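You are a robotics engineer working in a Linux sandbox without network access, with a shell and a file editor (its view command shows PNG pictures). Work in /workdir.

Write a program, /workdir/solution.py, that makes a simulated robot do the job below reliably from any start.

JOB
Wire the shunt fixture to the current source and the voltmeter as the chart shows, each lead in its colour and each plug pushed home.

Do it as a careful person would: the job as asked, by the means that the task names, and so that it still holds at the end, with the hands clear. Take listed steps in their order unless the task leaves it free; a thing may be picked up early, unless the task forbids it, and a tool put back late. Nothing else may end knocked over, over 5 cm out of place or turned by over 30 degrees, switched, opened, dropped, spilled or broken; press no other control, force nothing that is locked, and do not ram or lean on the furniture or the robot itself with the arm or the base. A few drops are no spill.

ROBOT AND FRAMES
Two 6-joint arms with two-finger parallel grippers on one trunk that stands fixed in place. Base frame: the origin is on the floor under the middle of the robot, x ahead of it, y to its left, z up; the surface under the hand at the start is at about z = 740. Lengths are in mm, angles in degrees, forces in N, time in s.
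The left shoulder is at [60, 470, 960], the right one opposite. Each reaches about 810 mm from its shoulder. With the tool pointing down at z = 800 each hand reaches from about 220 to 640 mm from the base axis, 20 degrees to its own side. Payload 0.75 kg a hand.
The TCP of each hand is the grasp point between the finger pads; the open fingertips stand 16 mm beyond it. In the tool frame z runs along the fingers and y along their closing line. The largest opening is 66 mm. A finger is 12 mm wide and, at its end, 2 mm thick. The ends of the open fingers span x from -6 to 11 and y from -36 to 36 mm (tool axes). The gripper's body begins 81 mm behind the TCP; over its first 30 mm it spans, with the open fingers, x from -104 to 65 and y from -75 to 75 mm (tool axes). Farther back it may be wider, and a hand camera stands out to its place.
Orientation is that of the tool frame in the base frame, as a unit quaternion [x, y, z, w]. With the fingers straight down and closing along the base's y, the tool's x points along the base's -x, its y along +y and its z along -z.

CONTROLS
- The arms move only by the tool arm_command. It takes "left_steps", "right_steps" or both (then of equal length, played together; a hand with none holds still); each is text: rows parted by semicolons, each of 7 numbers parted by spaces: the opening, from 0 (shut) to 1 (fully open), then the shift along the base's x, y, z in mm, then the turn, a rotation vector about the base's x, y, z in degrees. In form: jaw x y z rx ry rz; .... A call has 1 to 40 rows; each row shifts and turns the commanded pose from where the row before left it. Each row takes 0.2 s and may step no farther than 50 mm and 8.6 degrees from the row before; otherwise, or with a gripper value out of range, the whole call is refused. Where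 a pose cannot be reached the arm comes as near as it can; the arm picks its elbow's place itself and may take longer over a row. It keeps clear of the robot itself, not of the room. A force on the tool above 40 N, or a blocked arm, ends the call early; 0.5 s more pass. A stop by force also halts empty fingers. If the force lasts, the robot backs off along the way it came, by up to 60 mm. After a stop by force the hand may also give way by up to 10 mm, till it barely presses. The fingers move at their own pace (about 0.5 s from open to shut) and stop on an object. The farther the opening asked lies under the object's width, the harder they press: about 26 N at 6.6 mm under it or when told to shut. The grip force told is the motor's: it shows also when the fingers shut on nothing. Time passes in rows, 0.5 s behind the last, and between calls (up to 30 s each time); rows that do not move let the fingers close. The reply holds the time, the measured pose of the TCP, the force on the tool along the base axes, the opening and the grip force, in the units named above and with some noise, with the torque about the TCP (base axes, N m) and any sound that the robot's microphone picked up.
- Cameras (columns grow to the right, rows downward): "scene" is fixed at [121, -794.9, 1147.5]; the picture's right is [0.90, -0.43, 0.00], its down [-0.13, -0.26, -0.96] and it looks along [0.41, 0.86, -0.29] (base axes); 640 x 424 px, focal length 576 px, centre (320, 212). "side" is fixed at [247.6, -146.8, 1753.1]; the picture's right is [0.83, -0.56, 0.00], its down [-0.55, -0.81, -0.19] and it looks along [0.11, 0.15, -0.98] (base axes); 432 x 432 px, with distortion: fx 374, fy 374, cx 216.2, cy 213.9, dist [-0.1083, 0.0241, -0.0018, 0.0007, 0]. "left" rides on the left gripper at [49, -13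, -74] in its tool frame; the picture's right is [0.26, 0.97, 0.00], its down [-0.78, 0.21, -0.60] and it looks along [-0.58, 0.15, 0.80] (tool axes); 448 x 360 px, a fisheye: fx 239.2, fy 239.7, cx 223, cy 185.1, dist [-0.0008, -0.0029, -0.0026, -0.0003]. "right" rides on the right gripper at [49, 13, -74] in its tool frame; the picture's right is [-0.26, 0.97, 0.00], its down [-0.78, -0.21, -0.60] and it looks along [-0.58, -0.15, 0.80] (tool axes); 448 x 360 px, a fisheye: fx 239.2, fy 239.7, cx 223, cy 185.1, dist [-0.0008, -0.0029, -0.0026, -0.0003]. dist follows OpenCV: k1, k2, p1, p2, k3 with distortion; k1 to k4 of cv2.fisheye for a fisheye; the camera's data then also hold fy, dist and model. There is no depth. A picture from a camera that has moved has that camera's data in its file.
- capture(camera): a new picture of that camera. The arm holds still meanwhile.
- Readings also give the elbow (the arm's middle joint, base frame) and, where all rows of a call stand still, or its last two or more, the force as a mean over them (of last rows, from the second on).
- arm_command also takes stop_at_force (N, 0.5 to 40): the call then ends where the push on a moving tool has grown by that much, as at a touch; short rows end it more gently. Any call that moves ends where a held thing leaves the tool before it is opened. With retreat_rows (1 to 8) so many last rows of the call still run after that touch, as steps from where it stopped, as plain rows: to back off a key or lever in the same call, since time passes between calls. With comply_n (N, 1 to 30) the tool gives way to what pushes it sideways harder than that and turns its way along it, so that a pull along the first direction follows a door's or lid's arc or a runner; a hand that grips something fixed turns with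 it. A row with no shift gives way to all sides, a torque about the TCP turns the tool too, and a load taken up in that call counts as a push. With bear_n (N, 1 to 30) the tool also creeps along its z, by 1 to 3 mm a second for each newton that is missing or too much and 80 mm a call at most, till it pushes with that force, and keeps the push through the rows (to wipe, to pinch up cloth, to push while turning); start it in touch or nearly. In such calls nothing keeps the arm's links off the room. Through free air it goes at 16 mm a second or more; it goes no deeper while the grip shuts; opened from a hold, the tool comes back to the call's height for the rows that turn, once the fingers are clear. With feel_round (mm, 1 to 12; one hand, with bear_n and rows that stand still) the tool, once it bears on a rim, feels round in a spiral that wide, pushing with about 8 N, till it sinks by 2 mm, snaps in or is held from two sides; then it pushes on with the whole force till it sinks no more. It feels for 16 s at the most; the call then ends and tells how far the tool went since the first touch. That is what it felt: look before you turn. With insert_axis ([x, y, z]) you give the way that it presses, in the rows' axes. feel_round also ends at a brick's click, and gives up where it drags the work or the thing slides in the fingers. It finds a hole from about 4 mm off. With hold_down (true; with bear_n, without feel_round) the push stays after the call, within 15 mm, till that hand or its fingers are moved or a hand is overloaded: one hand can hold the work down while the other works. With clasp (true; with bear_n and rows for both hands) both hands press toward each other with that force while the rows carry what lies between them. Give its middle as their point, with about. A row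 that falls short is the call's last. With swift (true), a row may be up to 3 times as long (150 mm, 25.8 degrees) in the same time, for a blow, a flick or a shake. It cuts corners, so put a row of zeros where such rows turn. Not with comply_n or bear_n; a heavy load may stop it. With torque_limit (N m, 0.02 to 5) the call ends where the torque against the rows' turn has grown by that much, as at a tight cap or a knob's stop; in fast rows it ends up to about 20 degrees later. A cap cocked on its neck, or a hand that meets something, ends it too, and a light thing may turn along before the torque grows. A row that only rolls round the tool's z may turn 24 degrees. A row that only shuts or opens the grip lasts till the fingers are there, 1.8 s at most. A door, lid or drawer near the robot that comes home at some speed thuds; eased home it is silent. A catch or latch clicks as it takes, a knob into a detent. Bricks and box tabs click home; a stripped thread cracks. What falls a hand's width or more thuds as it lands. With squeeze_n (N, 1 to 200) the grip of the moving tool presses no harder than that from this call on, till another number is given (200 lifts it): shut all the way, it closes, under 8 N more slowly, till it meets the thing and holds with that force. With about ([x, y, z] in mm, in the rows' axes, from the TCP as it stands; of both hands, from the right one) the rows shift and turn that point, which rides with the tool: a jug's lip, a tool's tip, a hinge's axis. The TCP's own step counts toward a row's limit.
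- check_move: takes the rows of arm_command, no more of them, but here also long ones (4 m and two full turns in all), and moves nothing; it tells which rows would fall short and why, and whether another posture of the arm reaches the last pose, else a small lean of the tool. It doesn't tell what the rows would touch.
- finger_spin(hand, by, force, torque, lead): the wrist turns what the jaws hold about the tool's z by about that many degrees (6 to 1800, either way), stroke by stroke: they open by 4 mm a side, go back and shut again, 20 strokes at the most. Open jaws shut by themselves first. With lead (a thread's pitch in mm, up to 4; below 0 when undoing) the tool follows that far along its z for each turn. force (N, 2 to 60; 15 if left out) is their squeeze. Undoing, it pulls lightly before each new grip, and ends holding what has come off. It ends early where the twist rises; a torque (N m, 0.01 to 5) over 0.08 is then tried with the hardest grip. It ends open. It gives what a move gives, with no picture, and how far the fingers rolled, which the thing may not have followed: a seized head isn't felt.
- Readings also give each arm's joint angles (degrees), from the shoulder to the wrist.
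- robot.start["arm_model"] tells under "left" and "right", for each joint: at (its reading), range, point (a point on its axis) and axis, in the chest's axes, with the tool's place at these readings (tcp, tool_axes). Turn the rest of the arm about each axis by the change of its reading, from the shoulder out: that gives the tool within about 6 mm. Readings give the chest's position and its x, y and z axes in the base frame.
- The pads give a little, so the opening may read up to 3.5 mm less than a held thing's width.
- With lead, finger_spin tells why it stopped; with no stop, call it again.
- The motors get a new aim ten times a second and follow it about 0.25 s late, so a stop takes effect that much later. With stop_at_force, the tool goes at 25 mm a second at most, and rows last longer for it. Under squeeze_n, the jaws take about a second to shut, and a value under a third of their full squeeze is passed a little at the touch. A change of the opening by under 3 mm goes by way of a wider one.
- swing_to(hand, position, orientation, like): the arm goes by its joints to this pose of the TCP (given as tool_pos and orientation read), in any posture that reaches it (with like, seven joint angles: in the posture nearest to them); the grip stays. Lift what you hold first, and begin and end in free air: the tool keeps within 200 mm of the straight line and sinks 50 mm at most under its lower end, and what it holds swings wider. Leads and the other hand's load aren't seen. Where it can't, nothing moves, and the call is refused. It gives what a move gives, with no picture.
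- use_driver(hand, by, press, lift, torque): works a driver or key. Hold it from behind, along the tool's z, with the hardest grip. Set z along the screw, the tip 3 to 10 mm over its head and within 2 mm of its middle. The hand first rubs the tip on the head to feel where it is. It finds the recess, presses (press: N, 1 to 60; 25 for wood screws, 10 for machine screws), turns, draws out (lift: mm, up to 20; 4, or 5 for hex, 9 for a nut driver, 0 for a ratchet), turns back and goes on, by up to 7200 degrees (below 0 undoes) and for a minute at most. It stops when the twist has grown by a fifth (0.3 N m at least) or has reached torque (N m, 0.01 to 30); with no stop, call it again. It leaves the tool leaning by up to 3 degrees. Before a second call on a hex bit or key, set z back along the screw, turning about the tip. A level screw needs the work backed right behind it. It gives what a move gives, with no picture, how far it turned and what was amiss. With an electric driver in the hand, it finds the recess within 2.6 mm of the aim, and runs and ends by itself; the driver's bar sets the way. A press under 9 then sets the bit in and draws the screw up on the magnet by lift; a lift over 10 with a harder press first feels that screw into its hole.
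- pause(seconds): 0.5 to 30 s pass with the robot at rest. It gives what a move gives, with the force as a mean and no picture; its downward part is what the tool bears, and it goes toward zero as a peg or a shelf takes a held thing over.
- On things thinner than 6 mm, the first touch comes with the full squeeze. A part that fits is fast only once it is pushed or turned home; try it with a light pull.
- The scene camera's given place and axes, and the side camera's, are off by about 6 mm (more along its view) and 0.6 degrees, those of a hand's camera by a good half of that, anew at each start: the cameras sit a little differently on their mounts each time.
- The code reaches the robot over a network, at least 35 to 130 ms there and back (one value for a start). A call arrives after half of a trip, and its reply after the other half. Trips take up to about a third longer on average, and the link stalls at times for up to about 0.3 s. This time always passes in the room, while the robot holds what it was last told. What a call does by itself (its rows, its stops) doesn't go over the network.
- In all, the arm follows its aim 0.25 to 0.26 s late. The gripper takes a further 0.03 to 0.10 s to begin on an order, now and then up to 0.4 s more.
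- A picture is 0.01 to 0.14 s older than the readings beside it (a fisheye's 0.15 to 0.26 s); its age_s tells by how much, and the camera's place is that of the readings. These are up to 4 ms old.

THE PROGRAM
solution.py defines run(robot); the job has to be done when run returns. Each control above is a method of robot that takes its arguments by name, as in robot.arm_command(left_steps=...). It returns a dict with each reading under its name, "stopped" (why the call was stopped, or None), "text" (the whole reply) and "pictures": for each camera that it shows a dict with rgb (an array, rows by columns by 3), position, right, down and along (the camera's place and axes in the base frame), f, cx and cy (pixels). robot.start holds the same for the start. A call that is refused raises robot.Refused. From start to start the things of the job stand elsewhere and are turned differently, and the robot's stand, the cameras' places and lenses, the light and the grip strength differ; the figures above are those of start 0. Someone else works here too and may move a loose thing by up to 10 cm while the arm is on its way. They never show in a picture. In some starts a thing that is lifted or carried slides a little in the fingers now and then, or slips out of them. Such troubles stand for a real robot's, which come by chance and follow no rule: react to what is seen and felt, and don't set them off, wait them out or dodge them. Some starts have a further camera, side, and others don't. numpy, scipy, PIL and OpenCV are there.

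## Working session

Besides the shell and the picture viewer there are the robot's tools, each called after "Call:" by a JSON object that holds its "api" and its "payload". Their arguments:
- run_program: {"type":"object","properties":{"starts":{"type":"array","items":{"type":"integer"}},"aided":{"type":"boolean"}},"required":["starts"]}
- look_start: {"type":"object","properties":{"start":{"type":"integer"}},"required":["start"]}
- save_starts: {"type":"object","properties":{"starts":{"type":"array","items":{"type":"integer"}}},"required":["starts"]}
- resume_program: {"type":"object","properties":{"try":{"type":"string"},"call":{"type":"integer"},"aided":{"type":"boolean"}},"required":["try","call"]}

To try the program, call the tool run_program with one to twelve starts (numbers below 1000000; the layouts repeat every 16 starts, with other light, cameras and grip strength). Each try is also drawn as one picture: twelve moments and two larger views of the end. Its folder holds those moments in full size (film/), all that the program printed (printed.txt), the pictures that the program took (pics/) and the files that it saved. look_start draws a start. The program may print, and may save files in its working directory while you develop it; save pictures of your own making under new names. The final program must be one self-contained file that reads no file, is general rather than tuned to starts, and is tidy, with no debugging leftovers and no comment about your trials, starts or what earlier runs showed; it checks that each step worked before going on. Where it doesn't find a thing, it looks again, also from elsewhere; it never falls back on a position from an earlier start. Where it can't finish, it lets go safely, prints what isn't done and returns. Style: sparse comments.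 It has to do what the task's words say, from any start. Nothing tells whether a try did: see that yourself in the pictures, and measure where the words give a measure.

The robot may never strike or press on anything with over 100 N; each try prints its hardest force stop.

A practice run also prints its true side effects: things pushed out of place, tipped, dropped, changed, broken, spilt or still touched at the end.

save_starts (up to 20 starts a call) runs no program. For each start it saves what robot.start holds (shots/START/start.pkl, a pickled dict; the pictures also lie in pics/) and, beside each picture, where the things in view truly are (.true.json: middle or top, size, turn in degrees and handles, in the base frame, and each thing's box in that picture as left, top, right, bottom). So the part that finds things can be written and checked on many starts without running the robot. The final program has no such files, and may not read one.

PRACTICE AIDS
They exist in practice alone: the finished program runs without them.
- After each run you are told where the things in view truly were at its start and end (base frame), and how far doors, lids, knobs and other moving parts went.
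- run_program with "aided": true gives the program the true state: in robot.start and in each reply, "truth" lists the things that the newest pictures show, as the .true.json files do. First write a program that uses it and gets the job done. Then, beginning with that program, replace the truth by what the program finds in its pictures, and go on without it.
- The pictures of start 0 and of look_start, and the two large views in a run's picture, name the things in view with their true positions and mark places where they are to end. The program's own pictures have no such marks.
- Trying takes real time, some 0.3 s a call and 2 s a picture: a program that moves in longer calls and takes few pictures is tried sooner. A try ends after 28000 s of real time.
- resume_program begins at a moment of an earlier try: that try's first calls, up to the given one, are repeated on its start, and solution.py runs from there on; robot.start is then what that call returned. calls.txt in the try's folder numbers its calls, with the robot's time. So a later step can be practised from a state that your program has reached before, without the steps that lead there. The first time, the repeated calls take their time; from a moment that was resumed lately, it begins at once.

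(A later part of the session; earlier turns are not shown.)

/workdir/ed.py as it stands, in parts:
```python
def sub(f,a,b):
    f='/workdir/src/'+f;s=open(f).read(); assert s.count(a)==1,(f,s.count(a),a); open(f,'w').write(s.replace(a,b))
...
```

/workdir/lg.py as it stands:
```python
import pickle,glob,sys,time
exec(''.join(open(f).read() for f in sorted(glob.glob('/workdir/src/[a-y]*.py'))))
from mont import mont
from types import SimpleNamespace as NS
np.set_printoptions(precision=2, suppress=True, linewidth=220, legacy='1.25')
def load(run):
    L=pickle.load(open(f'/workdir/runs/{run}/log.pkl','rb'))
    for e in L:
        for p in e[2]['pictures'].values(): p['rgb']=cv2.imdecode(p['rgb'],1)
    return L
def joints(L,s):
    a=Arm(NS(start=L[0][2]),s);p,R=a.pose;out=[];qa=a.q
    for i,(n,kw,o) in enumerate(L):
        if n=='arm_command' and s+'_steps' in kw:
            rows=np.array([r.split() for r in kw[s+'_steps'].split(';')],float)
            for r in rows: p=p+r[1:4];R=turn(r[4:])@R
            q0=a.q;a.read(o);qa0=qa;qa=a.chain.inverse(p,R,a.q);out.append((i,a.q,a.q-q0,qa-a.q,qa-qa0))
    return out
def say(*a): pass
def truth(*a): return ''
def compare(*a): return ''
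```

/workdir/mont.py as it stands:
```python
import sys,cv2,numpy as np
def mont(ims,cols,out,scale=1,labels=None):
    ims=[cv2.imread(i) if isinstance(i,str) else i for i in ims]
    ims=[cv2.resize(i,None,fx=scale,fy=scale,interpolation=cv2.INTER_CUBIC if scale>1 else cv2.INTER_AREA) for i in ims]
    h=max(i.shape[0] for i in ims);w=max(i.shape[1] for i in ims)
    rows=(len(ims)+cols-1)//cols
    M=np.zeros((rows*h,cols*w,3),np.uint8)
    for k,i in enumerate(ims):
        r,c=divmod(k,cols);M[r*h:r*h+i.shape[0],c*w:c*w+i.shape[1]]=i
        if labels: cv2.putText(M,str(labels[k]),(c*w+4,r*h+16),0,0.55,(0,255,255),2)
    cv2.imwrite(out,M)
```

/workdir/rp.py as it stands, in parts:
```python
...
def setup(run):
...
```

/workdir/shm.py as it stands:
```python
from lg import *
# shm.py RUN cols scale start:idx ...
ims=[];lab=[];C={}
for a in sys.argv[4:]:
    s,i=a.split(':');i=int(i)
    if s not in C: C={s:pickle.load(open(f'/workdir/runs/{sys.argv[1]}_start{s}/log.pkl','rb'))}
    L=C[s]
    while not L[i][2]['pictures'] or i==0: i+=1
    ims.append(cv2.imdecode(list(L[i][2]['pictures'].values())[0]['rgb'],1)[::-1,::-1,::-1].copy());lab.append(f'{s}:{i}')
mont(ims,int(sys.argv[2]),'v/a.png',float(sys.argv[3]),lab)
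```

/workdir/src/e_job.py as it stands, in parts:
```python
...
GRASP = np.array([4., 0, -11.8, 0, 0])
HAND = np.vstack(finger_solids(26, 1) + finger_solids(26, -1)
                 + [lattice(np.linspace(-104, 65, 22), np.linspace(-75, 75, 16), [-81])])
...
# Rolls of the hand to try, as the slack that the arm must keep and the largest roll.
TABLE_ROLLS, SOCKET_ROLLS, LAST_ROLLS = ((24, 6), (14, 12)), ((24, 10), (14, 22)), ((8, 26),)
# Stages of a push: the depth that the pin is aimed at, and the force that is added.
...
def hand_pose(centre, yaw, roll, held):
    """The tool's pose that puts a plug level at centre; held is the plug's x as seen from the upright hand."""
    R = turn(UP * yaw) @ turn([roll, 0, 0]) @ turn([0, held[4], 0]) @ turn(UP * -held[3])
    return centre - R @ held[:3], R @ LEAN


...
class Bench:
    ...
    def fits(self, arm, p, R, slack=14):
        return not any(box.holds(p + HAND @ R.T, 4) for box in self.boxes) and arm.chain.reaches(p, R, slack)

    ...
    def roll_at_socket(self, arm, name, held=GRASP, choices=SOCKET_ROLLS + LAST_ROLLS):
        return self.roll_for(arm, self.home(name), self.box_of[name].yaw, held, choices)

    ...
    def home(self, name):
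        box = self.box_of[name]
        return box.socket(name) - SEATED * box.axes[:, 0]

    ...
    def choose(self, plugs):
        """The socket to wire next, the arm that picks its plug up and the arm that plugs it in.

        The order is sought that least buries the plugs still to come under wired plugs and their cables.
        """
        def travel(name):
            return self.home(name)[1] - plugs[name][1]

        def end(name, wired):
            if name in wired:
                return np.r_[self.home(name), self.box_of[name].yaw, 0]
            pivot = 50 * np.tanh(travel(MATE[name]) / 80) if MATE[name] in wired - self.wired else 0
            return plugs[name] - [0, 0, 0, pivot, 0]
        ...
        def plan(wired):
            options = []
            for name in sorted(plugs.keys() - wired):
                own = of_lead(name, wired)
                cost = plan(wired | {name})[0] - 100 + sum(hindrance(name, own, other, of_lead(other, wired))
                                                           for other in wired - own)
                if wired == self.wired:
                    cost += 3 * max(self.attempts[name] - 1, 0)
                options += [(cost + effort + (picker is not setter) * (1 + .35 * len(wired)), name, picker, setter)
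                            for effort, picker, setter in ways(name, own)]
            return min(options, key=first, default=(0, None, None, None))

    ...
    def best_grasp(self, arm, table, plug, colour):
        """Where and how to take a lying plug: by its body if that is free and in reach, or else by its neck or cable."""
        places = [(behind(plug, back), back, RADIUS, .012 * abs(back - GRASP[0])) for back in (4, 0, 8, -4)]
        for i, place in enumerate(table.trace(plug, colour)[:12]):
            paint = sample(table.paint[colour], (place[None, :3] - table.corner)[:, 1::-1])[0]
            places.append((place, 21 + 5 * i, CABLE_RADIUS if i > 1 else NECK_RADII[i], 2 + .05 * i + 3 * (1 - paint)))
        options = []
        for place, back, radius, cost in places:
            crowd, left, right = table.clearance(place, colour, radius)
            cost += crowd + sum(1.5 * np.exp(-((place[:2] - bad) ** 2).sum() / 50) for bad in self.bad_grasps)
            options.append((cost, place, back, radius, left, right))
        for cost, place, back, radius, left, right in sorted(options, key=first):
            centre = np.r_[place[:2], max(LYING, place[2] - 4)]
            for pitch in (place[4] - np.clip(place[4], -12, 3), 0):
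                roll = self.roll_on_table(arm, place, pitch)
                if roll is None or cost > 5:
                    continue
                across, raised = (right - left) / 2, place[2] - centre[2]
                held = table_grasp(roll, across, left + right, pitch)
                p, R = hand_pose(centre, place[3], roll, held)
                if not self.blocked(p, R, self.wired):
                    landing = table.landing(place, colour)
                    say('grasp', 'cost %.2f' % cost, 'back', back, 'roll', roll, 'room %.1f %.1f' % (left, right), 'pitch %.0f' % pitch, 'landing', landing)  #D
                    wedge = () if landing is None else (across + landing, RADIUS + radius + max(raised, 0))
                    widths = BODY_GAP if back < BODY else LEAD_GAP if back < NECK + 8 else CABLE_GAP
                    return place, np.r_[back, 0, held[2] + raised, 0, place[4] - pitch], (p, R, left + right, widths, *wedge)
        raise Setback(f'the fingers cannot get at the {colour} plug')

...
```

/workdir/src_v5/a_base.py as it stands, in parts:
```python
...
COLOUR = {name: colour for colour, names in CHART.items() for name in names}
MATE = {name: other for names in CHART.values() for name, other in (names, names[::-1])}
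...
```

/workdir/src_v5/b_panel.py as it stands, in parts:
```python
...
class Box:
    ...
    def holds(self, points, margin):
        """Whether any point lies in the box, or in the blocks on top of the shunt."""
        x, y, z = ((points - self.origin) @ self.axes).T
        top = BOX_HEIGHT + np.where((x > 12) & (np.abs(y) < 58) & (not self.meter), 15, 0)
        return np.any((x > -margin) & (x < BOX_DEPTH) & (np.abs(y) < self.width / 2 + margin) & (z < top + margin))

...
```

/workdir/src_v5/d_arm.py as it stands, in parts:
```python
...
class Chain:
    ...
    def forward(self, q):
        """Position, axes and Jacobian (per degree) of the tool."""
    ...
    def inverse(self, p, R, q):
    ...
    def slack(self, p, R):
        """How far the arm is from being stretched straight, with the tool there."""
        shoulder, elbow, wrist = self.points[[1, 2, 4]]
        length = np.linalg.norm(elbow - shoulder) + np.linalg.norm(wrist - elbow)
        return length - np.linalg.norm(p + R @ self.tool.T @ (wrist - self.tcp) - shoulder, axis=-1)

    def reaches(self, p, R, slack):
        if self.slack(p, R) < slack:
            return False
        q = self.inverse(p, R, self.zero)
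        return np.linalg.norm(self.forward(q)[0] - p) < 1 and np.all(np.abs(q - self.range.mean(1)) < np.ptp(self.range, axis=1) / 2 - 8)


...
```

View /workdir/v/a.png

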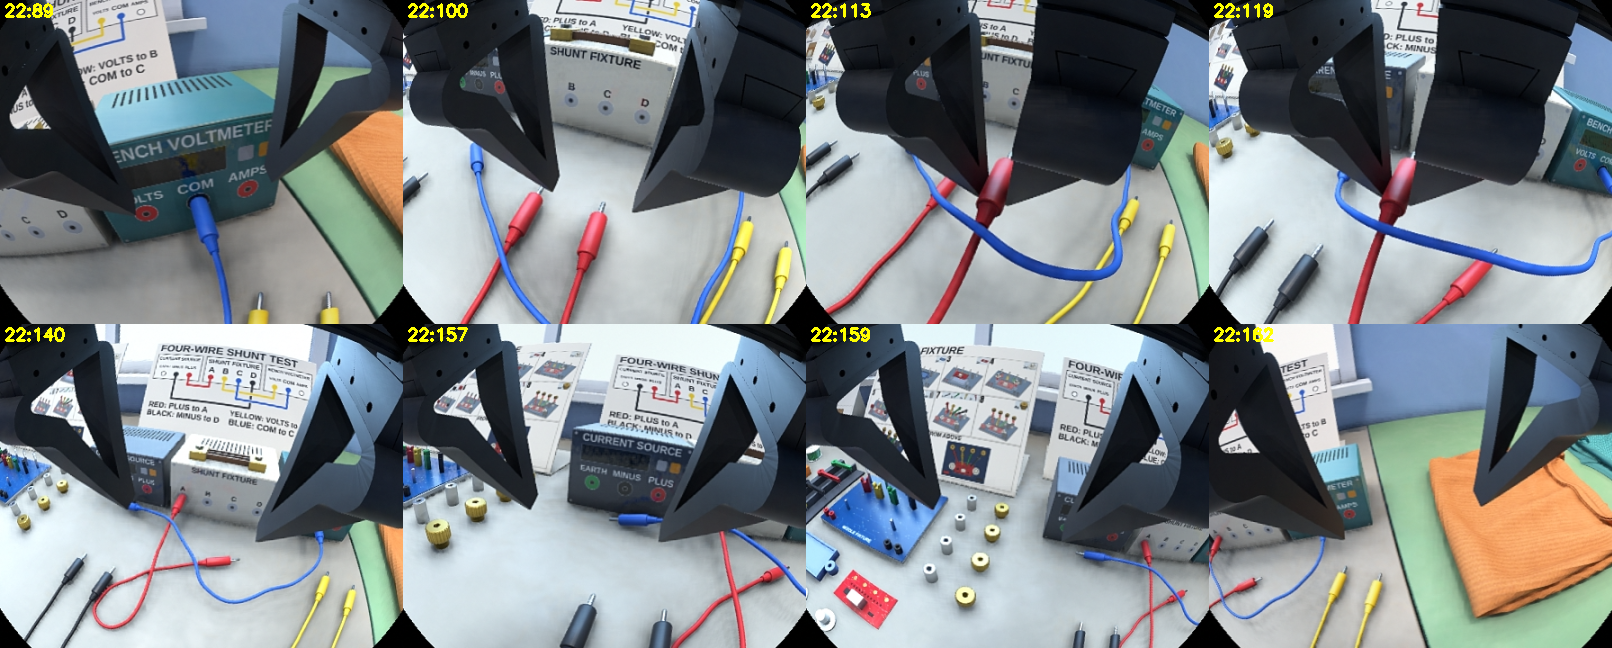

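```bash
cd /workdir; cat runs/014_start*/out.txt | grep -E ' cover ' | awk '{print $3}' | sort -n | uniq -c | tr '\n' ';'; echo; cat runs/014_start*/out.txt | grep -c NOSLIDE; for s in 9 18 20 21 22 23 25 26 38 39; do grep -E 'landing -?[0-9]|SNAG|SETBACK the .* grasp|REDO' -H runs/014_start$s/out.txt | sed 's/runs.014_start//;s/.out.txt//' | cut -c1-110; done; awk '$1>=545 && $1<=665' runs/014_start39/out.txt | grep -v -E ' sight | plan ' | cut -c1-170
```

```text
     93 0;      1 2;
1
9:221 SETBACK the black plug cannot be brought to MINUS in this grasp
9:364 grasp cost 1.07 back 4 roll 0.0 room 11.4 11.4 pitch 0 landing -5
18:508 SNAG [3, 3, 4, 2, 8, 20]
20:229 grasp cost 0.13 back 0 roll 6.0 room 11.4 11.4 pitch 0 landing 0
20:457 grasp cost 0.34 back 8 roll 0.0 room 7.4 11.4 pitch 0 landing 0
21:371 SETBACK the red plug cannot be brought to A in this grasp
21:442 grasp cost 0.45 back -4 roll 0.0 room 11.4 7.4 pitch 0 landing 5
22:166 grasp cost 0.44 back -4 roll 12.0 room 11.4 7.4 pitch 0 landing 0
22:575 grasp cost 2.35 back 51 roll 0.0 room 7.4 7.4 pitch 0 landing 5
23:314 grasp cost 0.52 back 8 roll -10.0 room 11.4 11.4 pitch 0 landing 0
23:522 grasp cost 1.10 back 8 roll 0.0 room 11.4 8.7 pitch 0 landing -5
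23:541 SNAG [2, 2, 3, 9, 24]
25:100 SETBACK the black plug cannot be brought to D in this grasp
25:310 grasp cost 0.64 back -4 roll 0.0 room 7.4 11.4 pitch 0 landing -5
25:453 REDO
25:554 grasp cost 2.48 back 51 roll 0.0 room 7.4 7.4 pitch 0 landing -5
25:581 grasp cost 2.82 back 41 roll 0.0 room 3.4 7.4 pitch 0 landing 0
38:167 grasp cost 0.55 back 4 roll 12.0 room 11.4 11.4 pitch 0 landing 0
39:352 grasp cost 0.61 back 0 roll 0.0 room 11.4 7.4 pitch 0 landing 5
39:397 grasp cost 0.89 back -4 roll 0.0 room 11.4 7.4 pitch 0 landing 0
39:550 grasp cost 2.48 back 51 roll 4.0 room 7.4 3.4 pitch 0 landing 0
39:639 grasp cost 2.20 back -4 roll 12.0 room 11.4 7.4 pitch -16 landing 0
545 loose yel(465,-189,-64 q0.84) yel-extra(536,291,-171 q0.08 FALSE)
545 ===== B [ 465.25 -188.84  745.36  -63.8    -2.5 ] right right
550 hover [ 465.25 -188.84  745.36  -63.8    -2.5 ] (4.0, 4.0) [[464.78, -188.8, 745.12, -66.03, -2.92, 0.91]]
550 grasp cost 2.48 back 51 roll 4.0 room 7.4 3.4 pitch 0 landing 0
555 over [ 0.42  0.17 -0.28]
559 down [1.95 5.43 3.93] 9.8
560 SETBACK something lies in the way of the fingers
572 loose yel(476,-189,-69 q0.79)
572 ===== B [ 475.6  -188.81  745.27  -69.14   -3.97] right right
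577 hover [ 475.6  -188.81  745.27  -69.14   -3.97] (50, 12.0) [[475.19, -187.94, 745.72, -74.37, -1.63, 0.69]]
577 grasp cost 2.63 back 76 roll 2.0 room 7.4 6.1 pitch 0 landing None
581 over [0.64 0.21 1.24]
583 down [0.69 0.58 0.69] 13.9
585 grip [0.29 0.89 0.7 ] 3.0
589 carry [1, 2, 2, 3]
591 spot [ 394.   -156.    745.93  -30.      0.  ] -1.21 [ 441.11 -128.14  745.93  -54.36    0.  ]
597 carry [0, 0, 0, 2, 1, 1]
600 lay [ 394.   -156.    745.93  -30.      0.  ] 0.0 [0.45 1.   1.04] 2.8
608 hover [ 394.   -156.    745.93  -30.      0.  ] (4.0, 0.0) [[402.92, -114.14, 753.55, 167.34, -32.53, 0.48]]
608 SETBACK the yellow plug is out of reach
617 loose yel(412,-132,61 q0.57) yel-extra(408,-119,174 q0.48 FALSE) yel-extra(537,291,-165 q0.07 FALSE)
617 ===== B [ 411.52 -131.53  745.82   61.04    3.92] right right
621 hover [ 411.52 -131.53  745.82   61.04    3.92] (4.0, 0.0) [[401.18, -123.92, 763.73, 166.33, -9.03, 0.58]]
621 SETBACK the yellow plug is out of reach
630 loose yel(414,-126,32 q0.64) yel-extra(408,-118,173 q0.48 FALSE)
630 ===== B [ 414.48 -125.73  745.44   31.79   -0.7 ] right right
635 hover [ 414.48 -125.73  745.44   31.79   -0.7 ] (4.0, 0.0) [[409.33, -119.16, 751.12, 3.07, -27.34, 0.52]]
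637 hover [ 409.33 -119.16  751.12    3.07  -27.34] (4.0, 0.0) []
639 hover [ 409.33 -119.16  751.12   38.07  -27.34] (4.0, 0.0) [[407.45, -119.92, 753.43, 3.54, -28.26, 0.5]]
639 grasp cost 2.20 back -4 roll 12.0 room 11.4 7.4 pitch -16 landing 0
644 over [-0.3  -0.55 -0.62]
647 down [ 0.48 -0.61 -0.08] 19.0
649 grip [ 0.78 -0.31  0.03] 11.8
652 carry [3, 2, 1]
654 held [ -4.     0.   -10.68   0.   -12.  ] 0.0
654 held fresh [ -3.83  -1.32 -10.18  -0.26 -19.86] 0.17
654 SETBACK the yellow plug cannot be made out in the hand
654 spot [ 338.   -126.    745.93   -4.84    0.  ] -1.18 [ 378.06 -118.34  745.93   10.16    0.  ]
656 carry [2, 3]
659 lay [ 338.   -126.    745.93   -4.84    0.  ] 0.0 [1.31 3.9  1.84] 11.9
```

```bash
cd /workdir; cat > t50.py <<'E'
from rp import *
for run in ['014_start26']+sorted(d.split('/')[1] for d in __import__('glob').glob('runs/01[0-3]_start10')):
    L,B,out=setup(run);B.prepared=True
    print(run,[(b.origin,round(b.yaw,1)) for b in B.boxes])
    for arm in B.arms:
        print(arm.side,{n:B.roll_at_socket(arm,n) for n in COLOUR})
        for roll in (-26,-20,-14,-8,0,8,14,20,26):
            p,R=hand_pose(B.home('A'),B.box_of['A'].yaw,roll,GRASP)
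            print('   ',roll,[b.holds(p+HAND@R.T,4) for b in B.boxes],[b.holds(p+HAND@R.T,0) for b in B.boxes],round(arm.chain.slack(p,R)),arm.chain.reaches(p,R,8))
E
python3 t50.py; grep -n "def holds" -B8 -A8 src/b_panel.py
```

```text
014_start26 [(array([480.28, 157.68, 740.  ]), 2.3), (array([501.29,  -1.12, 740.  ]), 0.7), (array([ 502.54, -156.53,  740.  ]), 0.5)]
left {'PLUS': 0.0, 'A': None, 'C': -10.0, 'COM': None, 'B': 0.0, 'VOLTS': None, 'MINUS': 0.0, 'D': None}
    -26 [True, False, False] [True, False, False] 121 True
    -20 [True, False, False] [True, False, False] 108 True
    -14 [True, False, False] [True, False, False] 93 True
    -8 [True, False, False] [True, False, False] 78 True
    0 [True, False, False] [True, False, False] 57 True
    8 [True, False, False] [True, False, False] 35 True
    14 [False, False, False] [False, False, False] 19 False
    20 [False, True, False] [False, False, False] 3 False
    26 [False, True, False] [False, True, False] -13 False
right {'PLUS': None, 'A': None, 'C': 0.0, 'COM': 0.0, 'B': 10.0, 'VOLTS': 0.0, 'MINUS': None, 'D': 0.0}
    -26 [True, False, False] [True, False, False] -104 False
    -20 [True, False, False] [True, False, False] -88 False
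    -14 [True, False, False] [True, False, False] -71 False
    -8 [True, False, False] [True, False, False] -53 False
    0 [True, False, False] [True, False, False] -30 False
    8 [True, False, False] [True, False, False] -7 False
    14 [False, False, False] [False, False, False] 9 False
    20 [False, True, False] [False, False, False] 25 True
    26 [False, True, False] [False, True, False] 40 True
011_start10 [(array([481.46, 157.57, 740.  ]), 2.4), (array([502.32,  -0.74, 740.  ]), 0.8), (array([ 503.53, -155.99,  740.  ]), 0.5)]
left {'PLUS': 0.0, 'A': None, 'C': -10.0, 'COM': None, 'B': 0.0, 'VOLTS': None, 'MINUS': 0.0, 'D': None}
    -26 [True, False, False] [True, False, False] 121 True
    -20 [True, False, False] [True, False, False] 107 True
    -14 [True, False, False] [True, False, False] 93 True
    -8 [True, False, False] [True, False, False] 78 True
    0 [True, False, False] [True, False, False] 56 True
    8 [True, False, False] [True, False, False] 35 True
    14 [False, False, False] [False, False, False] 18 False
    20 [False, True, False] [False, False, False] 2 False
    26 [False, True, False] [False, True, False] -13 False
right {'PLUS': None, 'A': None, 'C': 0.0, 'COM': 0.0, 'B': 10.0, 'VOLTS': 0.0, 'MINUS': None, 'D': 0.0}
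    -26 [True, False, False] [True, False, False] -105 False
    -20 [True, False, False] [True, False, False] -88 False
    -14 [True, False, False] [True, False, False] -71 False
    -8 [True, False, False] [True, False, False] -54 False
    0 [True, False, False] [True, False, False] -31 False
    8 [True, False, False] [True, False, False] -8 False
    14 [False, False, False] [False, False, False] 8 False
    20 [False, True, False] [False, False, False] 24 False
    26 [False, True, False] [False, True, False] 39 True
65-
66-    def socket(self, name):
67-        return self.origin + self.axes @ [0, self.sockets[name], SOCKET_HEIGHT]
68-
69-    def solid(self):
70-        corners = lattice([0, BOX_DEPTH], np.linspace(-.5, .5, 7) * self.width, [0, BOX_HEIGHT])
71-        return self.origin + corners @ self.axes.T
72-
73:    def holds(self, points, margin):
74-        """Whether any point lies in the box, or in the blocks on top of the shunt."""
75-        x, y, z = ((points - self.origin) @ self.axes).T
76-        top = BOX_HEIGHT + np.where((x > 12) & (np.abs(y) < 58) & (not self.meter), 15, 0)
77-        return np.any((x > -margin) & (x < BOX_DEPTH) & (np.abs(y) < self.width / 2 + margin) & (z < top + margin))
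78-
79-    def front(self, step, side=0, over=0):
80-        """A grid of points over the front, wider by side and taller by over, in the box's frame."""
81-        y = self.width / 2 + side - step * (np.arange(round((self.width + 2 * side) / step)) + .5)
```

```bash
cd /workdir; grep -E "===== A|DONE" -A14 runs/011_start10/out.txt | grep -E "=====|approach|push|DONE|check A" | cut -c1-150 | head -12; cat > t50.py <<'E'
from rp import *
L,B,out=setup('014_start26');B.prepared=True
for arm in B.arms:
    print(arm.side,arm.chain.range.tolist())
    for roll in range(4,27,2):
        p,R=hand_pose(B.home('A'),B.box_of['A'].yaw,roll,GRASP)
        q=arm.chain.inverse(p,R,arm.chain.zero)
        m=[max([m for m in range(-10,12) if not b.holds(p+HAND@R.T,m)],default=-11) for b in B.boxes[:2]]
        print('   ',roll,m,round(arm.chain.slack(p,R)),q.round(0),(np.ptp(arm.chain.range,axis=1)/2-np.abs(q-arm.chain.range.mean(1))).min().round(1))
E
python3 t50.py
```

```text
209 ===== A [474.12 -42.68 745.46  22.14  -1.12] right left
232 ===== A [475.97 -43.45 745.76  22.88  -1.36] right left
481 ===== A [473.08 -12.29 745.44   4.25  -4.43] left left
555 DONE
left [[-175.0, 175.0], [-104.0, 70.0], [2.0, 178.0], [-175.0, 175.0], [-105.0, 126.0], [-175.0, 175.0]]
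    4 [-5, 11] 46 [ 50.  55.  56. -19.  62.  58.] 15.2
    6 [-3, 11] 41 [ 51.  56.  53. -20.  65.  58.] 13.8
    8 [-1, 11] 35 [ 51.  58.  50. -20.  68.  57.] 12.2
    10 [1, 11] 30 [ 51.  59.  47. -21.  71.  57.] 10.5
    12 [3, 11] 24 [ 52.  61.  44. -22.  74.  57.] 8.7
    14 [5, 11] 19 [ 52.  63.  40. -23.  78.  56.] 6.6
    16 [7, 9] 13 [ 53.  66.  35. -24.  81.  55.] 4.2
    18 [9, 6] 8 [ 53.  69.  30. -25.  85.  54.] 1.2
    20 [11, 2] 3 [ 53.  73.  22. -26.  90.  52.] -2.9
    22 [11, -2] -3 [ 54.  79.   9. -27.  97.  49.] -9.4
    24 [11, -6] -8 [ 54.  84.   1. -29. 103.  46.] -13.9
    26 [11, -10] -13 [ 54.  85.   0. -30. 104.  46.] -14.5
right [[-175.0, 175.0], [-104.0, 70.0], [2.0, 178.0], [-175.0, 175.0], [-105.0, 126.0], [-175.0, 175.0]]
    4 [-5, 11] -19 [ 55.  78.   9. -12.  79.  56.] -8.2
    6 [-3, 11] -13 [ 55.  77.  11. -11.  76.  56.] -7.3
    8 [-1, 11] -7 [ 54.  77.  13. -10.  74.  56.] -6.5
    10 [1, 11] -2 [54. 70. 26. -9. 66. 57.] -0.3
    12 [3, 11] 4 [53. 71. 24. -8. 65. 57.] -1.2
    14 [5, 11] 9 [53. 68. 31. -7. 59. 57.] 2.3
    16 [7, 9] 15 [53. 65. 36. -6. 55. 57.] 4.7
    18 [9, 6] 20 [52. 63. 41. -4. 51. 56.] 6.6
    20 [11, 2] 25 [52. 62. 44. -3. 47. 56.] 8.2
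    22 [11, -2] 30 [51. 60. 48. -1. 44. 55.] 9.6
    24 [11, -6] 35 [51. 59. 51.  1. 41. 53.] 10.7
    26 [11, -10] 40 [50. 58. 53.  3. 37. 52.] 11.8
```

```bash
cd /workdir; f(){ echo "-- $1"; awk -v a=$2 -v b=$3 '$1>=a && $1<=b' runs/014_start$1/out.txt | grep -v -E ' sight | plan | loose | over ' | cut -c1-150; }; f 9 205 221; f 21 354 371; f 25 80 100; f 18 459 514; f 23 519 546; cat runs/014_start*/out.txt | grep -A1 -E 'held fresh' | grep -B1 ' cover ' | grep fresh | sed 's/.*\[//;s/\]//' | awk '{printf "%.0f ",$5}'
```

```text
-- 9
205 ===== MINUS [326.39  48.95 746.12  84.51   0.74] left left
208 hover [326.39  48.95 746.12  84.51   0.74] (4.0, 0.0) [[327.24, 48.33, 746.08, 84.66, -0.05, 0.88]]
208 grasp cost 0.20 back -4 roll 0.0 room 11.4 11.4 pitch 0 landing None
214 down [-0.75  0.78  1.01] 23.2
216 grip [-0.68  0.4   0.99] 11.1
219 carry [1, 2, 2]
221 held [ -4.     0.   -11.66   0.    -0.05] 0.0
221 held fresh [ -4.08  -0.05 -12.48   0.07   1.07] 0.93
221 cover 0 
221 SETBACK the black plug cannot be brought to MINUS in this grasp
221 spot [330.    18.   745.93  30.     0.  ] -2.34 [325.26  14.84 745.93  85.06   0.  ]
-- 21
354 ===== A [312.79 -10.1  746.71 -78.04  -0.49] left left
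358 hover [312.79 -10.1  746.71 -78.04  -0.49] (4.0, 0.0) [[312.46, -11.3, 745.42, -78.9, 0.42, 0.97]]
358 grasp cost 0.17 back -4 roll 0.0 room 11.4 11.4 pitch 0 landing None
364 down [ 0.18 -0.21  1.25] 23.2
366 grip [-1.41 -0.73  1.49] 11.2
369 carry [0, 0, 0]
371 held [ -4.     0.   -12.28   0.     0.42] 0.0
371 held fresh [ -5.03   0.13 -12.63   0.24   1.04] 0.99
371 cover 0 
371 SETBACK the red plug cannot be brought to A in this grasp
371 spot [362.    24.   745.93 -30.     0.  ] -1.52 [307.46  21.22 745.93 -78.61   0.  ]
-- 25
83 MOVE miss [ 2.74 -0.53 13.46]
87 hover [426.   -30.   745.93   0.     0.  ] (4.0, 0.0) [[420.31, -23.37, 745.95, -13.94, 0.49, 0.95]]
87 grasp cost 0.13 back -4 roll 0.0 room 11.4 11.4 pitch 0 landing None
93 down [-0.54 -0.6   1.47] 22.4
95 grip [-0.36 -0.29  1.44] 11.3
98 carry [1, 2, 2]
100 held [ -4.     0.   -11.75   0.     0.49] 0.0
100 held fresh [ -3.6   -0.12 -12.44  -0.48   0.42] 0.79
100 cover 0 
100 SETBACK the black plug cannot be brought to D in this grasp
100 spot [394.   -12.   745.93 -14.56   0.  ] -2.87 [390.07 -11.23 745.93 -14.56   0.  ]
-- 18
459 ===== A [ 460.03 -156.34  745.5   -35.62   -3.94] right right
462 hover [ 460.03 -156.34  745.5   -35.62   -3.94] (4.0, 4.0) [[464.02, -159.62, 745.12, -34.9, -0.18, 0.7]]
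462 grasp cost 2.18 back 36 roll 0.0 room 7.4 7.4 pitch 0 landing None
468 down [-1.67  2.58  1.03] 15.1
470 grip [-1.84  2.98  0.55] 2.9
474 carry [2, 3, 3, 3]
475 spot [410.   -90.   745.93 -30.     0.  ] -0.42 [ 411.81 -123.85  745.93  -35.36    0.  ]
478 carry [2, 2, 2]
481 lay [410.   -90.   745.93 -30.     0.  ] 0.0 [-0.54  0.6   0.61] 2.8
489 hover [410.   -90.   745.93 -30.     0.  ] (4.0, 0.0) [[412.45, -98.05, 746.22, -17.95, -7.22, 0.98]]
489 grasp cost 0.06 back 4 roll 0.0 room 11.4 11.4 pitch 0 landing None
495 down [0.23 1.84 0.44] 22.6
497 grip [-0.05  0.13  0.28] 11.2
500 carry [1, 2, 5]
502 held [  4.     0.   -11.01   0.    -7.22] 0.0
502 held fresh [  4.92  -0.25 -10.89  -0.04  -8.8 ] 0.59
502 cover 0 
508 SNAG [3, 3, 4, 2, 8, 20]
514 SETBACK the red lead is caught on the way
514 spot [410.   -84.   745.93 -18.77   0.  ] -1.32 [376.87 -85.71 745.93 -18.77   0.  ]
-- 23
519 ===== A [433.64 -71.11 745.68 -50.36  -1.73] right right
522 hover [433.64 -71.11 745.68 -50.36  -1.73] (4.0, 0.0) [[432.45, -71.66, 745.94, -54.06, -0.43, 0.8]]
522 grasp cost 1.10 back 8 roll 0.0 room 11.4 8.7 pitch 0 landing -5
530 down [-2.87  1.63  0.84] 19.6
532 grip [-2.17  1.83  1.13] 11.0
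534 carry [3, 10]
536 held [  8.     0.   -11.73   0.    -0.43] 0.0
536 held fresh [ 12.81   0.17 -11.97  -1.03  -4.26] 0.71
536 cover 0 
541 SNAG [2, 2, 3, 9, 24]
546 SETBACK the red lead is caught on the way
-0 -0 0 -1 -11 -3 -2 -9 -10 -1 -0 2 -1 0 -7 -0 -0 -0 0 -1 -0 -7 -2 -2 -2 -0 -3 1 -2 -1 -1 -1 -1 -2 0 -1 0 -1 2 -2 0 -1 1 -1 -0 0 -4 -4 -0 -0 0 -1 0 -1 -1 -1 -1 2 -1 -0 -0 -1 -0 -0 1 -1 -3 -1 0 -1 -0 -0 -0 -0 -0 0 -1 -0 -0 0 1 -1 1 1 -1 -0 -0 1 1 0 0 1 3 -1 
```

```bash
cd /workdir; python3 shm.py 014 4 0.9 39:549 39:576 39:607 39:638 39:653 39:662 18:502 23:536
```

```text
(no output)
```

View /workdir/v/a.png

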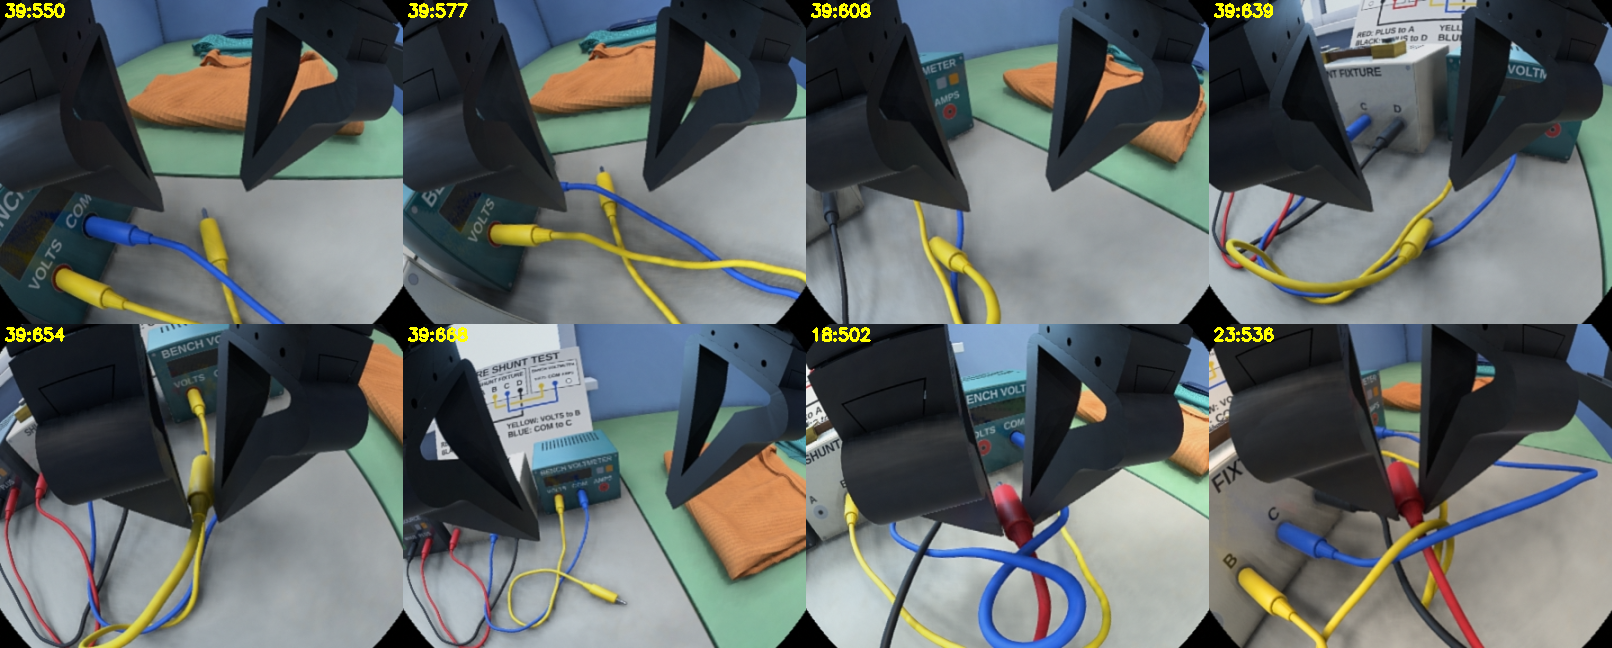

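```bash
cd /workdir; f(){ echo "-- $1"; awk -v a=$2 -v b=$3 '$1>=a && $1<=b' runs/014_start$1/out.txt | grep -E ' grasp | grip | down | hover ' | cut -c1-150; }; f 22 540 675; f 25 307 320; f 25 550 680; python3 shm.py 014 4 0.9 22:545 22:574 22:601 22:650 25:309 25:553 25:580 9:560
```

```text
-- 22
544 hover [446.26 162.33 745.51  83.35  -0.92] (65, -12.0) [[446.71, 175.13, 746.26, 55.59, -1.47, 0.46]]
546 hover [446.71 175.13 746.26  55.59  -1.47] (4.0, -4.0) [[441.22, 161.64, 751.62, 67.81, -22.0, 0.56]]
548 hover [441.22 161.64 751.62  67.81 -22.  ] (4.0, -6.0) []
550 hover [441.22 161.64 751.62  32.81 -22.  ] (4.0, 0.0) [[444.04, 164.34, 744.68, 71.27, -10.44, 0.63]]
550 grasp cost 2.45 back 66 roll -2.0 room 7.4 7.4 pitch 0 landing None
557 down [-1.29 -2.87  0.75] 14.9
559 grip [-1.38 -2.86  0.74] 0.2
575 hover [440.7  164.75 745.59  57.84  -5.75] (4.0, -2.0) [[439.42, 165.09, 745.68, 56.03, -8.26, 0.51]]
575 grasp cost 2.35 back 51 roll 0.0 room 7.4 7.4 pitch 0 landing 5
583 down [-0.5  -1.23  0.7 ] 14.9
585 grip [ 0.46 -2.06  0.64] 0.0
602 hover [453.81 153.76 745.39  62.3   -3.14] (4.0, -8.0) [[449.26, 153.93, 750.96, 56.07, -13.43, 0.52]]
602 grasp cost 2.79 back 61 roll 0.0 room 7.4 7.4 pitch 0 landing None
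608 down [ 0.59 -0.56  1.49] 15.0
610 grip [ 0.79 -0.24  0.58] 0.3
626 hover [440.9  162.35 745.64  77.22  -0.48] (4.0, -10.0) [[439.11, 163.68, 745.68, 69.48, -8.45, 0.56]]
626 grasp cost 4.13 back 61 roll 0.0 room 7.4 7.4 pitch 0 landing None
632 down [-0.53 -0.95  0.81] 15.0
634 grip [-0.33 -0.85  0.81] 0.8
650 hover [447.55 160.56 745.33  76.73  -0.18] (8, -12.0) [[441.08, 157.12, 752.84, 67.34, -17.59, 0.44]]
650 grasp cost 2.59 back 76 roll 0.0 room 7.4 7.4 pitch 0 landing None
657 down [ 0.72 -2.53  3.12] 14.5
659 grip [ 1.01 -2.44  4.41] 0.0
675 hover [439.73 166.13 745.52  73.4   -5.69] (4.0, -8.0) [[438.79, 166.05, 745.35, 71.06, -9.73, 0.62]]
-- 25
310 hover [414.16  53.7  745.45  46.43  -2.43] (4.0, 0.0) [[412.61, 54.33, 745.5, 51.29, -1.25, 0.87]]
310 grasp cost 0.64 back -4 roll 0.0 room 7.4 11.4 pitch 0 landing -5
319 down [ 2.86  8.7  12.56] 18.8
-- 25
554 hover [ 456.76 -193.63  745.34  -53.57   -3.8 ] (4.0, 12.0) [[451.82, -196.45, 750.68, -40.97, -23.96, 0.69]]
554 grasp cost 2.48 back 51 roll 0.0 room 7.4 7.4 pitch 0 landing -5
562 down [-1.65  0.58  1.09] 14.9
564 grip [-0.5   0.06  1.49] 0.0
581 hover [ 454.21 -191.79  745.3   -41.03   -4.64] (4.0, 2.0) [[452.7, -192.53, 745.53, -42.15, -3.87, 0.91]]
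581 grasp cost 2.82 back 41 roll 0.0 room 3.4 7.4 pitch 0 landing 0
590 down [1.42 5.74 2.8 ] 10.6
592 grip [2.46 7.03 3.66] 0.0
608 hover [ 391.86 -204.57  745.61  -51.12   -3.34] (4.0, 0.0) [[390.68, -203.26, 746.8, -50.91, -1.95, 0.98]]
608 grasp cost 0.00 back 4 roll 0.0 room 11.4 11.4 pitch 0 landing None
614 down [-0.89 -0.58  0.32] 22.8
616 grip [-0.97 -0.98  0.45] 11.0
653 hover [ 453.26 -182.32  745.35  -39.9    -3.58] (4.0, 0.0) []
655 hover [ 453.26 -182.32  745.35   -4.9    -3.58] (4.0, 0.0) [[452.61, -182.98, 745.51, -41.53, -0.77, 0.93]]
655 grasp cost 2.33 back 46 roll 0.0 room 7.4 7.4 pitch 0 landing None
662 down [0.19 2.15 2.44] 14.2
664 grip [-0.23  1.86  3.05] 3.0
```

View /workdir/v/a.png

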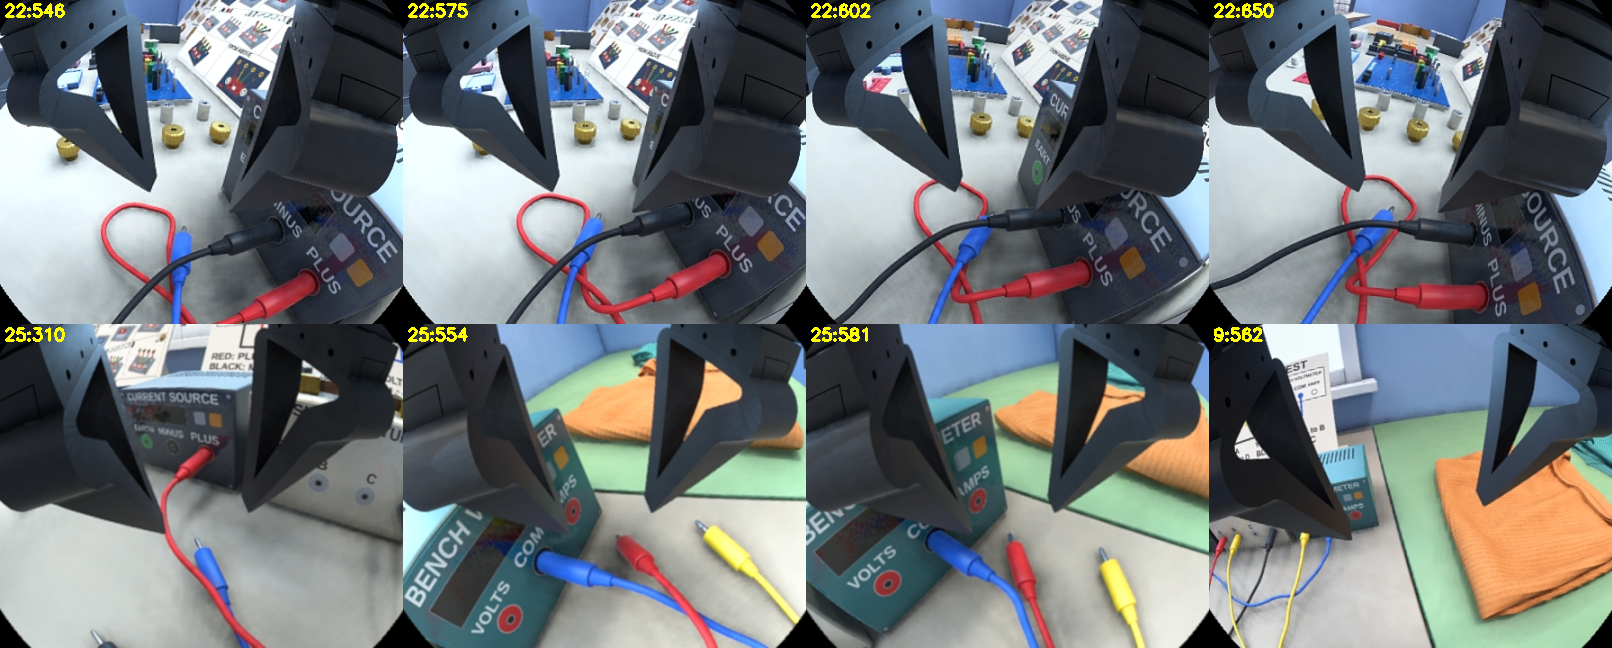

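```bash
cd /workdir; cat t39.py; cat lg.py; ls runs | awk -F_ '{print $1}' | uniq -c | tr '\n' ' '
```

```text
exec(open('lg.py').read())
import json
def say(*a): print(*a)
import builtins
B=Bench(NS(start=load('009_start0')[0][2]))
for s in range(16):
    T={}
    for c in('side','scene','left','right'):
        for t in json.load(open(f'shots/{s}/pics/000_{c}.true.json'))['things']: T[(t['name'],tuple(t['centre']))]=t
    T=list(T.values())
    for b in B.boxes:
        t=([t for t in T if t['name']==b.title.lower()]+[dict(yaw=-90,centre=[550,{'C':148,'S':-7,'B':-162}[b.title[0]]])])[0];b.yaw=(t['yaw']+180)%180-90;b.origin=np.r_[t['centre'][:2],740]-b.axes@[55,0,0]
    plugs={}
    for c,names in CHART.items():
        P=sorted([t for t in T if t['name']==c+' banana plug'],key=lambda t:t['centre'][1])
        if len(P)!=2: print('missing',c);continue
        for n,t in zip(sorted(names,key=lambda n:B.home(n)[1]),P):
            yaw=(t['yaw']+180)%180-90;plugs[n]=behind(np.r_[t['centre'][:2],746,yaw,0],5)
    t0=time.time();print(s,end=' ');B.choose(plugs)
print(time.time()-t0)
import pickle,glob,sys,time
exec(''.join(open(f).read() for f in sorted(glob.glob('/workdir/src/[a-y]*.py'))))
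from mont import mont
from types import SimpleNamespace as NS
np.set_printoptions(precision=2, suppress=True, linewidth=220, legacy='1.25')
def load(run):
    L=pickle.load(open(f'/workdir/runs/{run}/log.pkl','rb'))
    for e in L:
        for p in e[2]['pictures'].values(): p['rgb']=cv2.imdecode(p['rgb'],1)
    return L
def joints(L,s):
    a=Arm(NS(start=L[0][2]),s);p,R=a.pose;out=[];qa=a.q
    for i,(n,kw,o) in enumerate(L):
        if n=='arm_command' and s+'_steps' in kw:
            rows=np.array([r.split() for r in kw[s+'_steps'].split(';')],float)
            for r in rows: p=p+r[1:4];R=turn(r[4:])@R
            q0=a.q;a.read(o);qa0=qa;qa=a.chain.inverse(p,R,a.q);out.append((i,a.q,a.q-q0,qa-a.q,qa-qa0))
    return out
def say(*a): pass
def truth(*a): return ''
def compare(*a): return ''
      1 002       2 003       1 004       1 005       1 006       1 007       6 008       1 009       8 010       8 011       8 012       8 013      10 014 
```

```bash
cd /workdir; echo OLD; python3 t39.py | cut -c1-120; cat > e8.py <<'E'
from ed import *
f='e_job.py'
sub(f,'''                if wired == self.wired:
                    cost += 3''','''                cost += 8 * any(MATE[other] in plugs and MATE[other] not in wired for other in wired - own)
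                if wired == self.wired:
                    cost += 3''')
sub(f,'''        The order is sought that least buries the plugs still to come under wired plugs and their cables.
''','''        The order is sought that least buries the plugs still to come under wired plugs and their cables. A lead is
        finished before the next is begun, since lifting a lead from under a loose one throws that one about.
''')
sub(f,'''        return not any(box.holds(p + HAND @ R.T, 4) for box in self.boxes) and arm.chain.reaches(p, R, slack)''',
'''        clear = not any(box.holds(p + HAND @ R.T, min(slack - 7, 4)) for box in self.boxes)
        return clear and arm.chain.reaches(p, R, slack)''')
sub(f,"((24, 10), (14, 22)), ((8, 26),)","((24, 10), (14, 22)), ((8, 26), (4, 26))")
sub(f,"for back in (4, 0, 8, -4)]","for back in (4, 0, 8)]")
f='d_arm.py'
sub(f,'''        return np.linalg.norm(self.forward(q)[0] - p) < 1 and np.all(np.abs(q - self.range.mean(1)) < np.ptp(self.range, axis=1) / 2 - 8)''',
'''        margin = min((q - self.range[:, 0]).min(), (self.range[:, 1] - q).min())
        return np.linalg.norm(self.forward(q)[0] - p) < 1 and margin > min(2 + slack / 4, 8)''')
E
python3 e8.py; echo NEW; python3 t39.py | cut -c1-120
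```

```text
OLD
0 plan COM(rr 0.1) C(rr 0.2) PLUS(ll 1.6) A(rr 1.7) D(lr 7.1) MINUS(ll 0.1) B(rr 3.4) VOLTS(rr 0.1)
1 plan B(rr 0.3) VOLTS(rr 0.1) COM(rr 1.3) PLUS(ll 0.5) C(rr 1.3) A(rr 2.9) D(lr 3.3) MINUS(ll 0.1)
2 plan PLUS(ll 0.2) D(lr 1.4) MINUS(ll 0.1) B(rr 0.2) COM(rr 2.2) C(ll 1.3) A(rr 2.0) VOLTS(rr 0.2)
3 plan COM(rr 0.1) PLUS(ll 0.3) C(rr 0.4) A(rr 1.7) D(lr 4.3) MINUS(ll 0.1) B(rr 1.9) VOLTS(rr 0.1)
4 plan COM(rr 0.2) C(rr 0.1) PLUS(rr 1.5) D(lr 3.4) MINUS(ll 0.1) B(rr 0.3) VOLTS(rr 0.1)
5 plan D(lr 1.1) PLUS(ll 2.3) COM(rr 0.1) MINUS(ll 0.1) B(rr 2.0) C(ll 2.0) A(ll 3.2) VOLTS(rr 2.3)
6 plan D(rr 0.6) PLUS(ll 0.9) B(rr 0.2) VOLTS(rr 0.1) COM(rr 0.9) MINUS(ll 1.5) A(ll 5.6) C(ll 3.5)
7 plan PLUS(rl 1.1) D(lr 1.5) C(rr 4.3) A(rr 1.6) VOLTS(rr 2.9) B(rr 0.2) COM(rr 3.5) MINUS(ll 0.1)
8 plan PLUS(ll 0.2) B(rr 0.2) VOLTS(rr 0.1) COM(rr 3.3) C(ll 2.1) A(rr 2.0) D(lr 4.0) MINUS(ll 0.1)
9 plan D(lr 1.1) B(rr 0.2) COM(rr 1.1) C(ll 0.5) MINUS(ll 0.1) PLUS(ll 5.6) A(rr 1.9) VOLTS(rr 0.1)
10 plan B(rr 0.2) VOLTS(rr 0.1) COM(rr 3.8) PLUS(ll 1.0) C(rr 1.2) A(rr 2.1) D(lr 4.7) MINUS(ll 0.1)
11 plan PLUS(ll 0.2) B(rr 0.3) VOLTS(rr 0.1) COM(rr 0.7) A(rr 1.5) C(ll 4.5) D(lr 3.2) MINUS(ll 0.1)
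12 plan PLUS(ll 0.2) D(lr 1.6) MINUS(ll 0.1) B(rr 0.2) COM(rr 2.9) C(rr 0.9) A(rr 2.5) VOLTS(rr 1.3)
13 plan COM(rr 0.1) PLUS(ll 0.1) C(rr 0.5) A(ll 0.9) D(lr 3.6) MINUS(ll 0.1) B(rr 4.6) VOLTS(rr 0.5)
14 plan PLUS(rl 1.1) A(rl 1.4) COM(rr 0.1) C(rr 0.3) D(rr 1.5) MINUS(ll 0.1) B(rr 0.5) VOLTS(rr 0.1)
15 plan B(rr 0.2) VOLTS(rr 0.1) COM(rr 1.8) PLUS(ll 0.8) A(rr 1.5) C(rr 3.3) D(lr 3.2) MINUS(ll 0.1)
3.924246072769165
NEW
0 plan COM(rr 0.1) C(rr 0.2) PLUS(ll 1.5) A(rr 1.1) D(ll 6.1) MINUS(ll 0.1) B(rr 3.4) VOLTS(rr 0.1)
1 plan B(rr 0.3) VOLTS(rr 0.1) COM(rr 1.3) C(rr 0.4) PLUS(ll 2.4) A(rr 2.4) D(ll 1.6) MINUS(ll 0.1)
2 plan COM(rr 0.4) C(rr 0.1) PLUS(ll 2.0) A(rr 1.2) B(rr 3.9) VOLTS(rr 0.2) D(ll 1.5) MINUS(ll 0.1)
3 plan PLUS(ll 0.3) A(rr 1.0) COM(rr 1.1) C(rr 4.1) D(ll 3.3) MINUS(ll 0.1) B(rr 1.9) VOLTS(rr 0.1)
4 plan PLUS(rr 1.0) A(rr 1.0) COM(rr 0.2) C(rr 0.9) D(ll 2.7) MINUS(ll 0.1) B(rr 0.3) VOLTS(rr 0.1)
5 plan COM(rr 0.1) C(ll 0.6) PLUS(ll 5.0) A(ll 1.1) B(rr 2.8) VOLTS(rr 2.3) D(ll 4.3) MINUS(ll 0.1)
6 plan PLUS(ll 0.2) A(ll 0.1) B(rr 0.2) VOLTS(rr 0.1) COM(rr 6.0) C(ll 3.4) D(rr 5.4) MINUS(ll 1.1)
7 plan PLUS(rl 1.1) A(rr 1.2) VOLTS(rr 2.9) B(rr 0.2) COM(rr 3.0) C(rr 4.7) D(ll 2.0) MINUS(ll 0.1)
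8 plan B(rr 0.2) VOLTS(rr 0.1) COM(rr 3.3) C(ll 0.5) PLUS(ll 5.6) A(rr 1.5) D(ll 2.4) MINUS(ll 0.1)
9 plan D(lr 1.1) MINUS(ll 0.1) COM(rr 0.4) C(ll 0.6) PLUS(ll 5.3) A(rr 1.3) B(rr 3.4) VOLTS(rr 0.1)
10 plan PLUS(ll 0.3) A(rr 1.0) B(rr 0.2) VOLTS(rr 0.1) COM(rr 5.1) C(rr 4.0) D(ll 3.3) MINUS(ll 0.1)
11 plan B(rr 0.3) VOLTS(rr 0.1) COM(rr 0.6) C(ll 0.5) PLUS(ll 5.1) A(ll 0.8) D(ll 1.5) MINUS(ll 0.1)
12 plan PLUS(ll 0.2) A(rr 1.0) B(rr 0.2) VOLTS(rr 0.2) COM(rr 4.2) C(rr 4.4) D(ll 2.0) MINUS(ll 0.1)
13 plan PLUS(ll 0.1) A(ll 0.2) COM(rr 0.8) C(rr 4.6) B(rr 4.6) VOLTS(rr 0.5) D(ll 2.7) MINUS(ll 0.1)
14 plan PLUS(rl 1.1) A(rr 1.0) COM(rr 0.1) C(rr 0.3) D(rr 1.4) MINUS(ll 0.1) B(rr 0.5) VOLTS(rr 0.1)
15 plan PLUS(ll 0.3) A(rr 1.0) B(rr 0.2) VOLTS(rr 0.1) COM(rr 4.9) C(rr 3.3) D(ll 1.5) MINUS(ll 0.1)
3.5891993045806885
```

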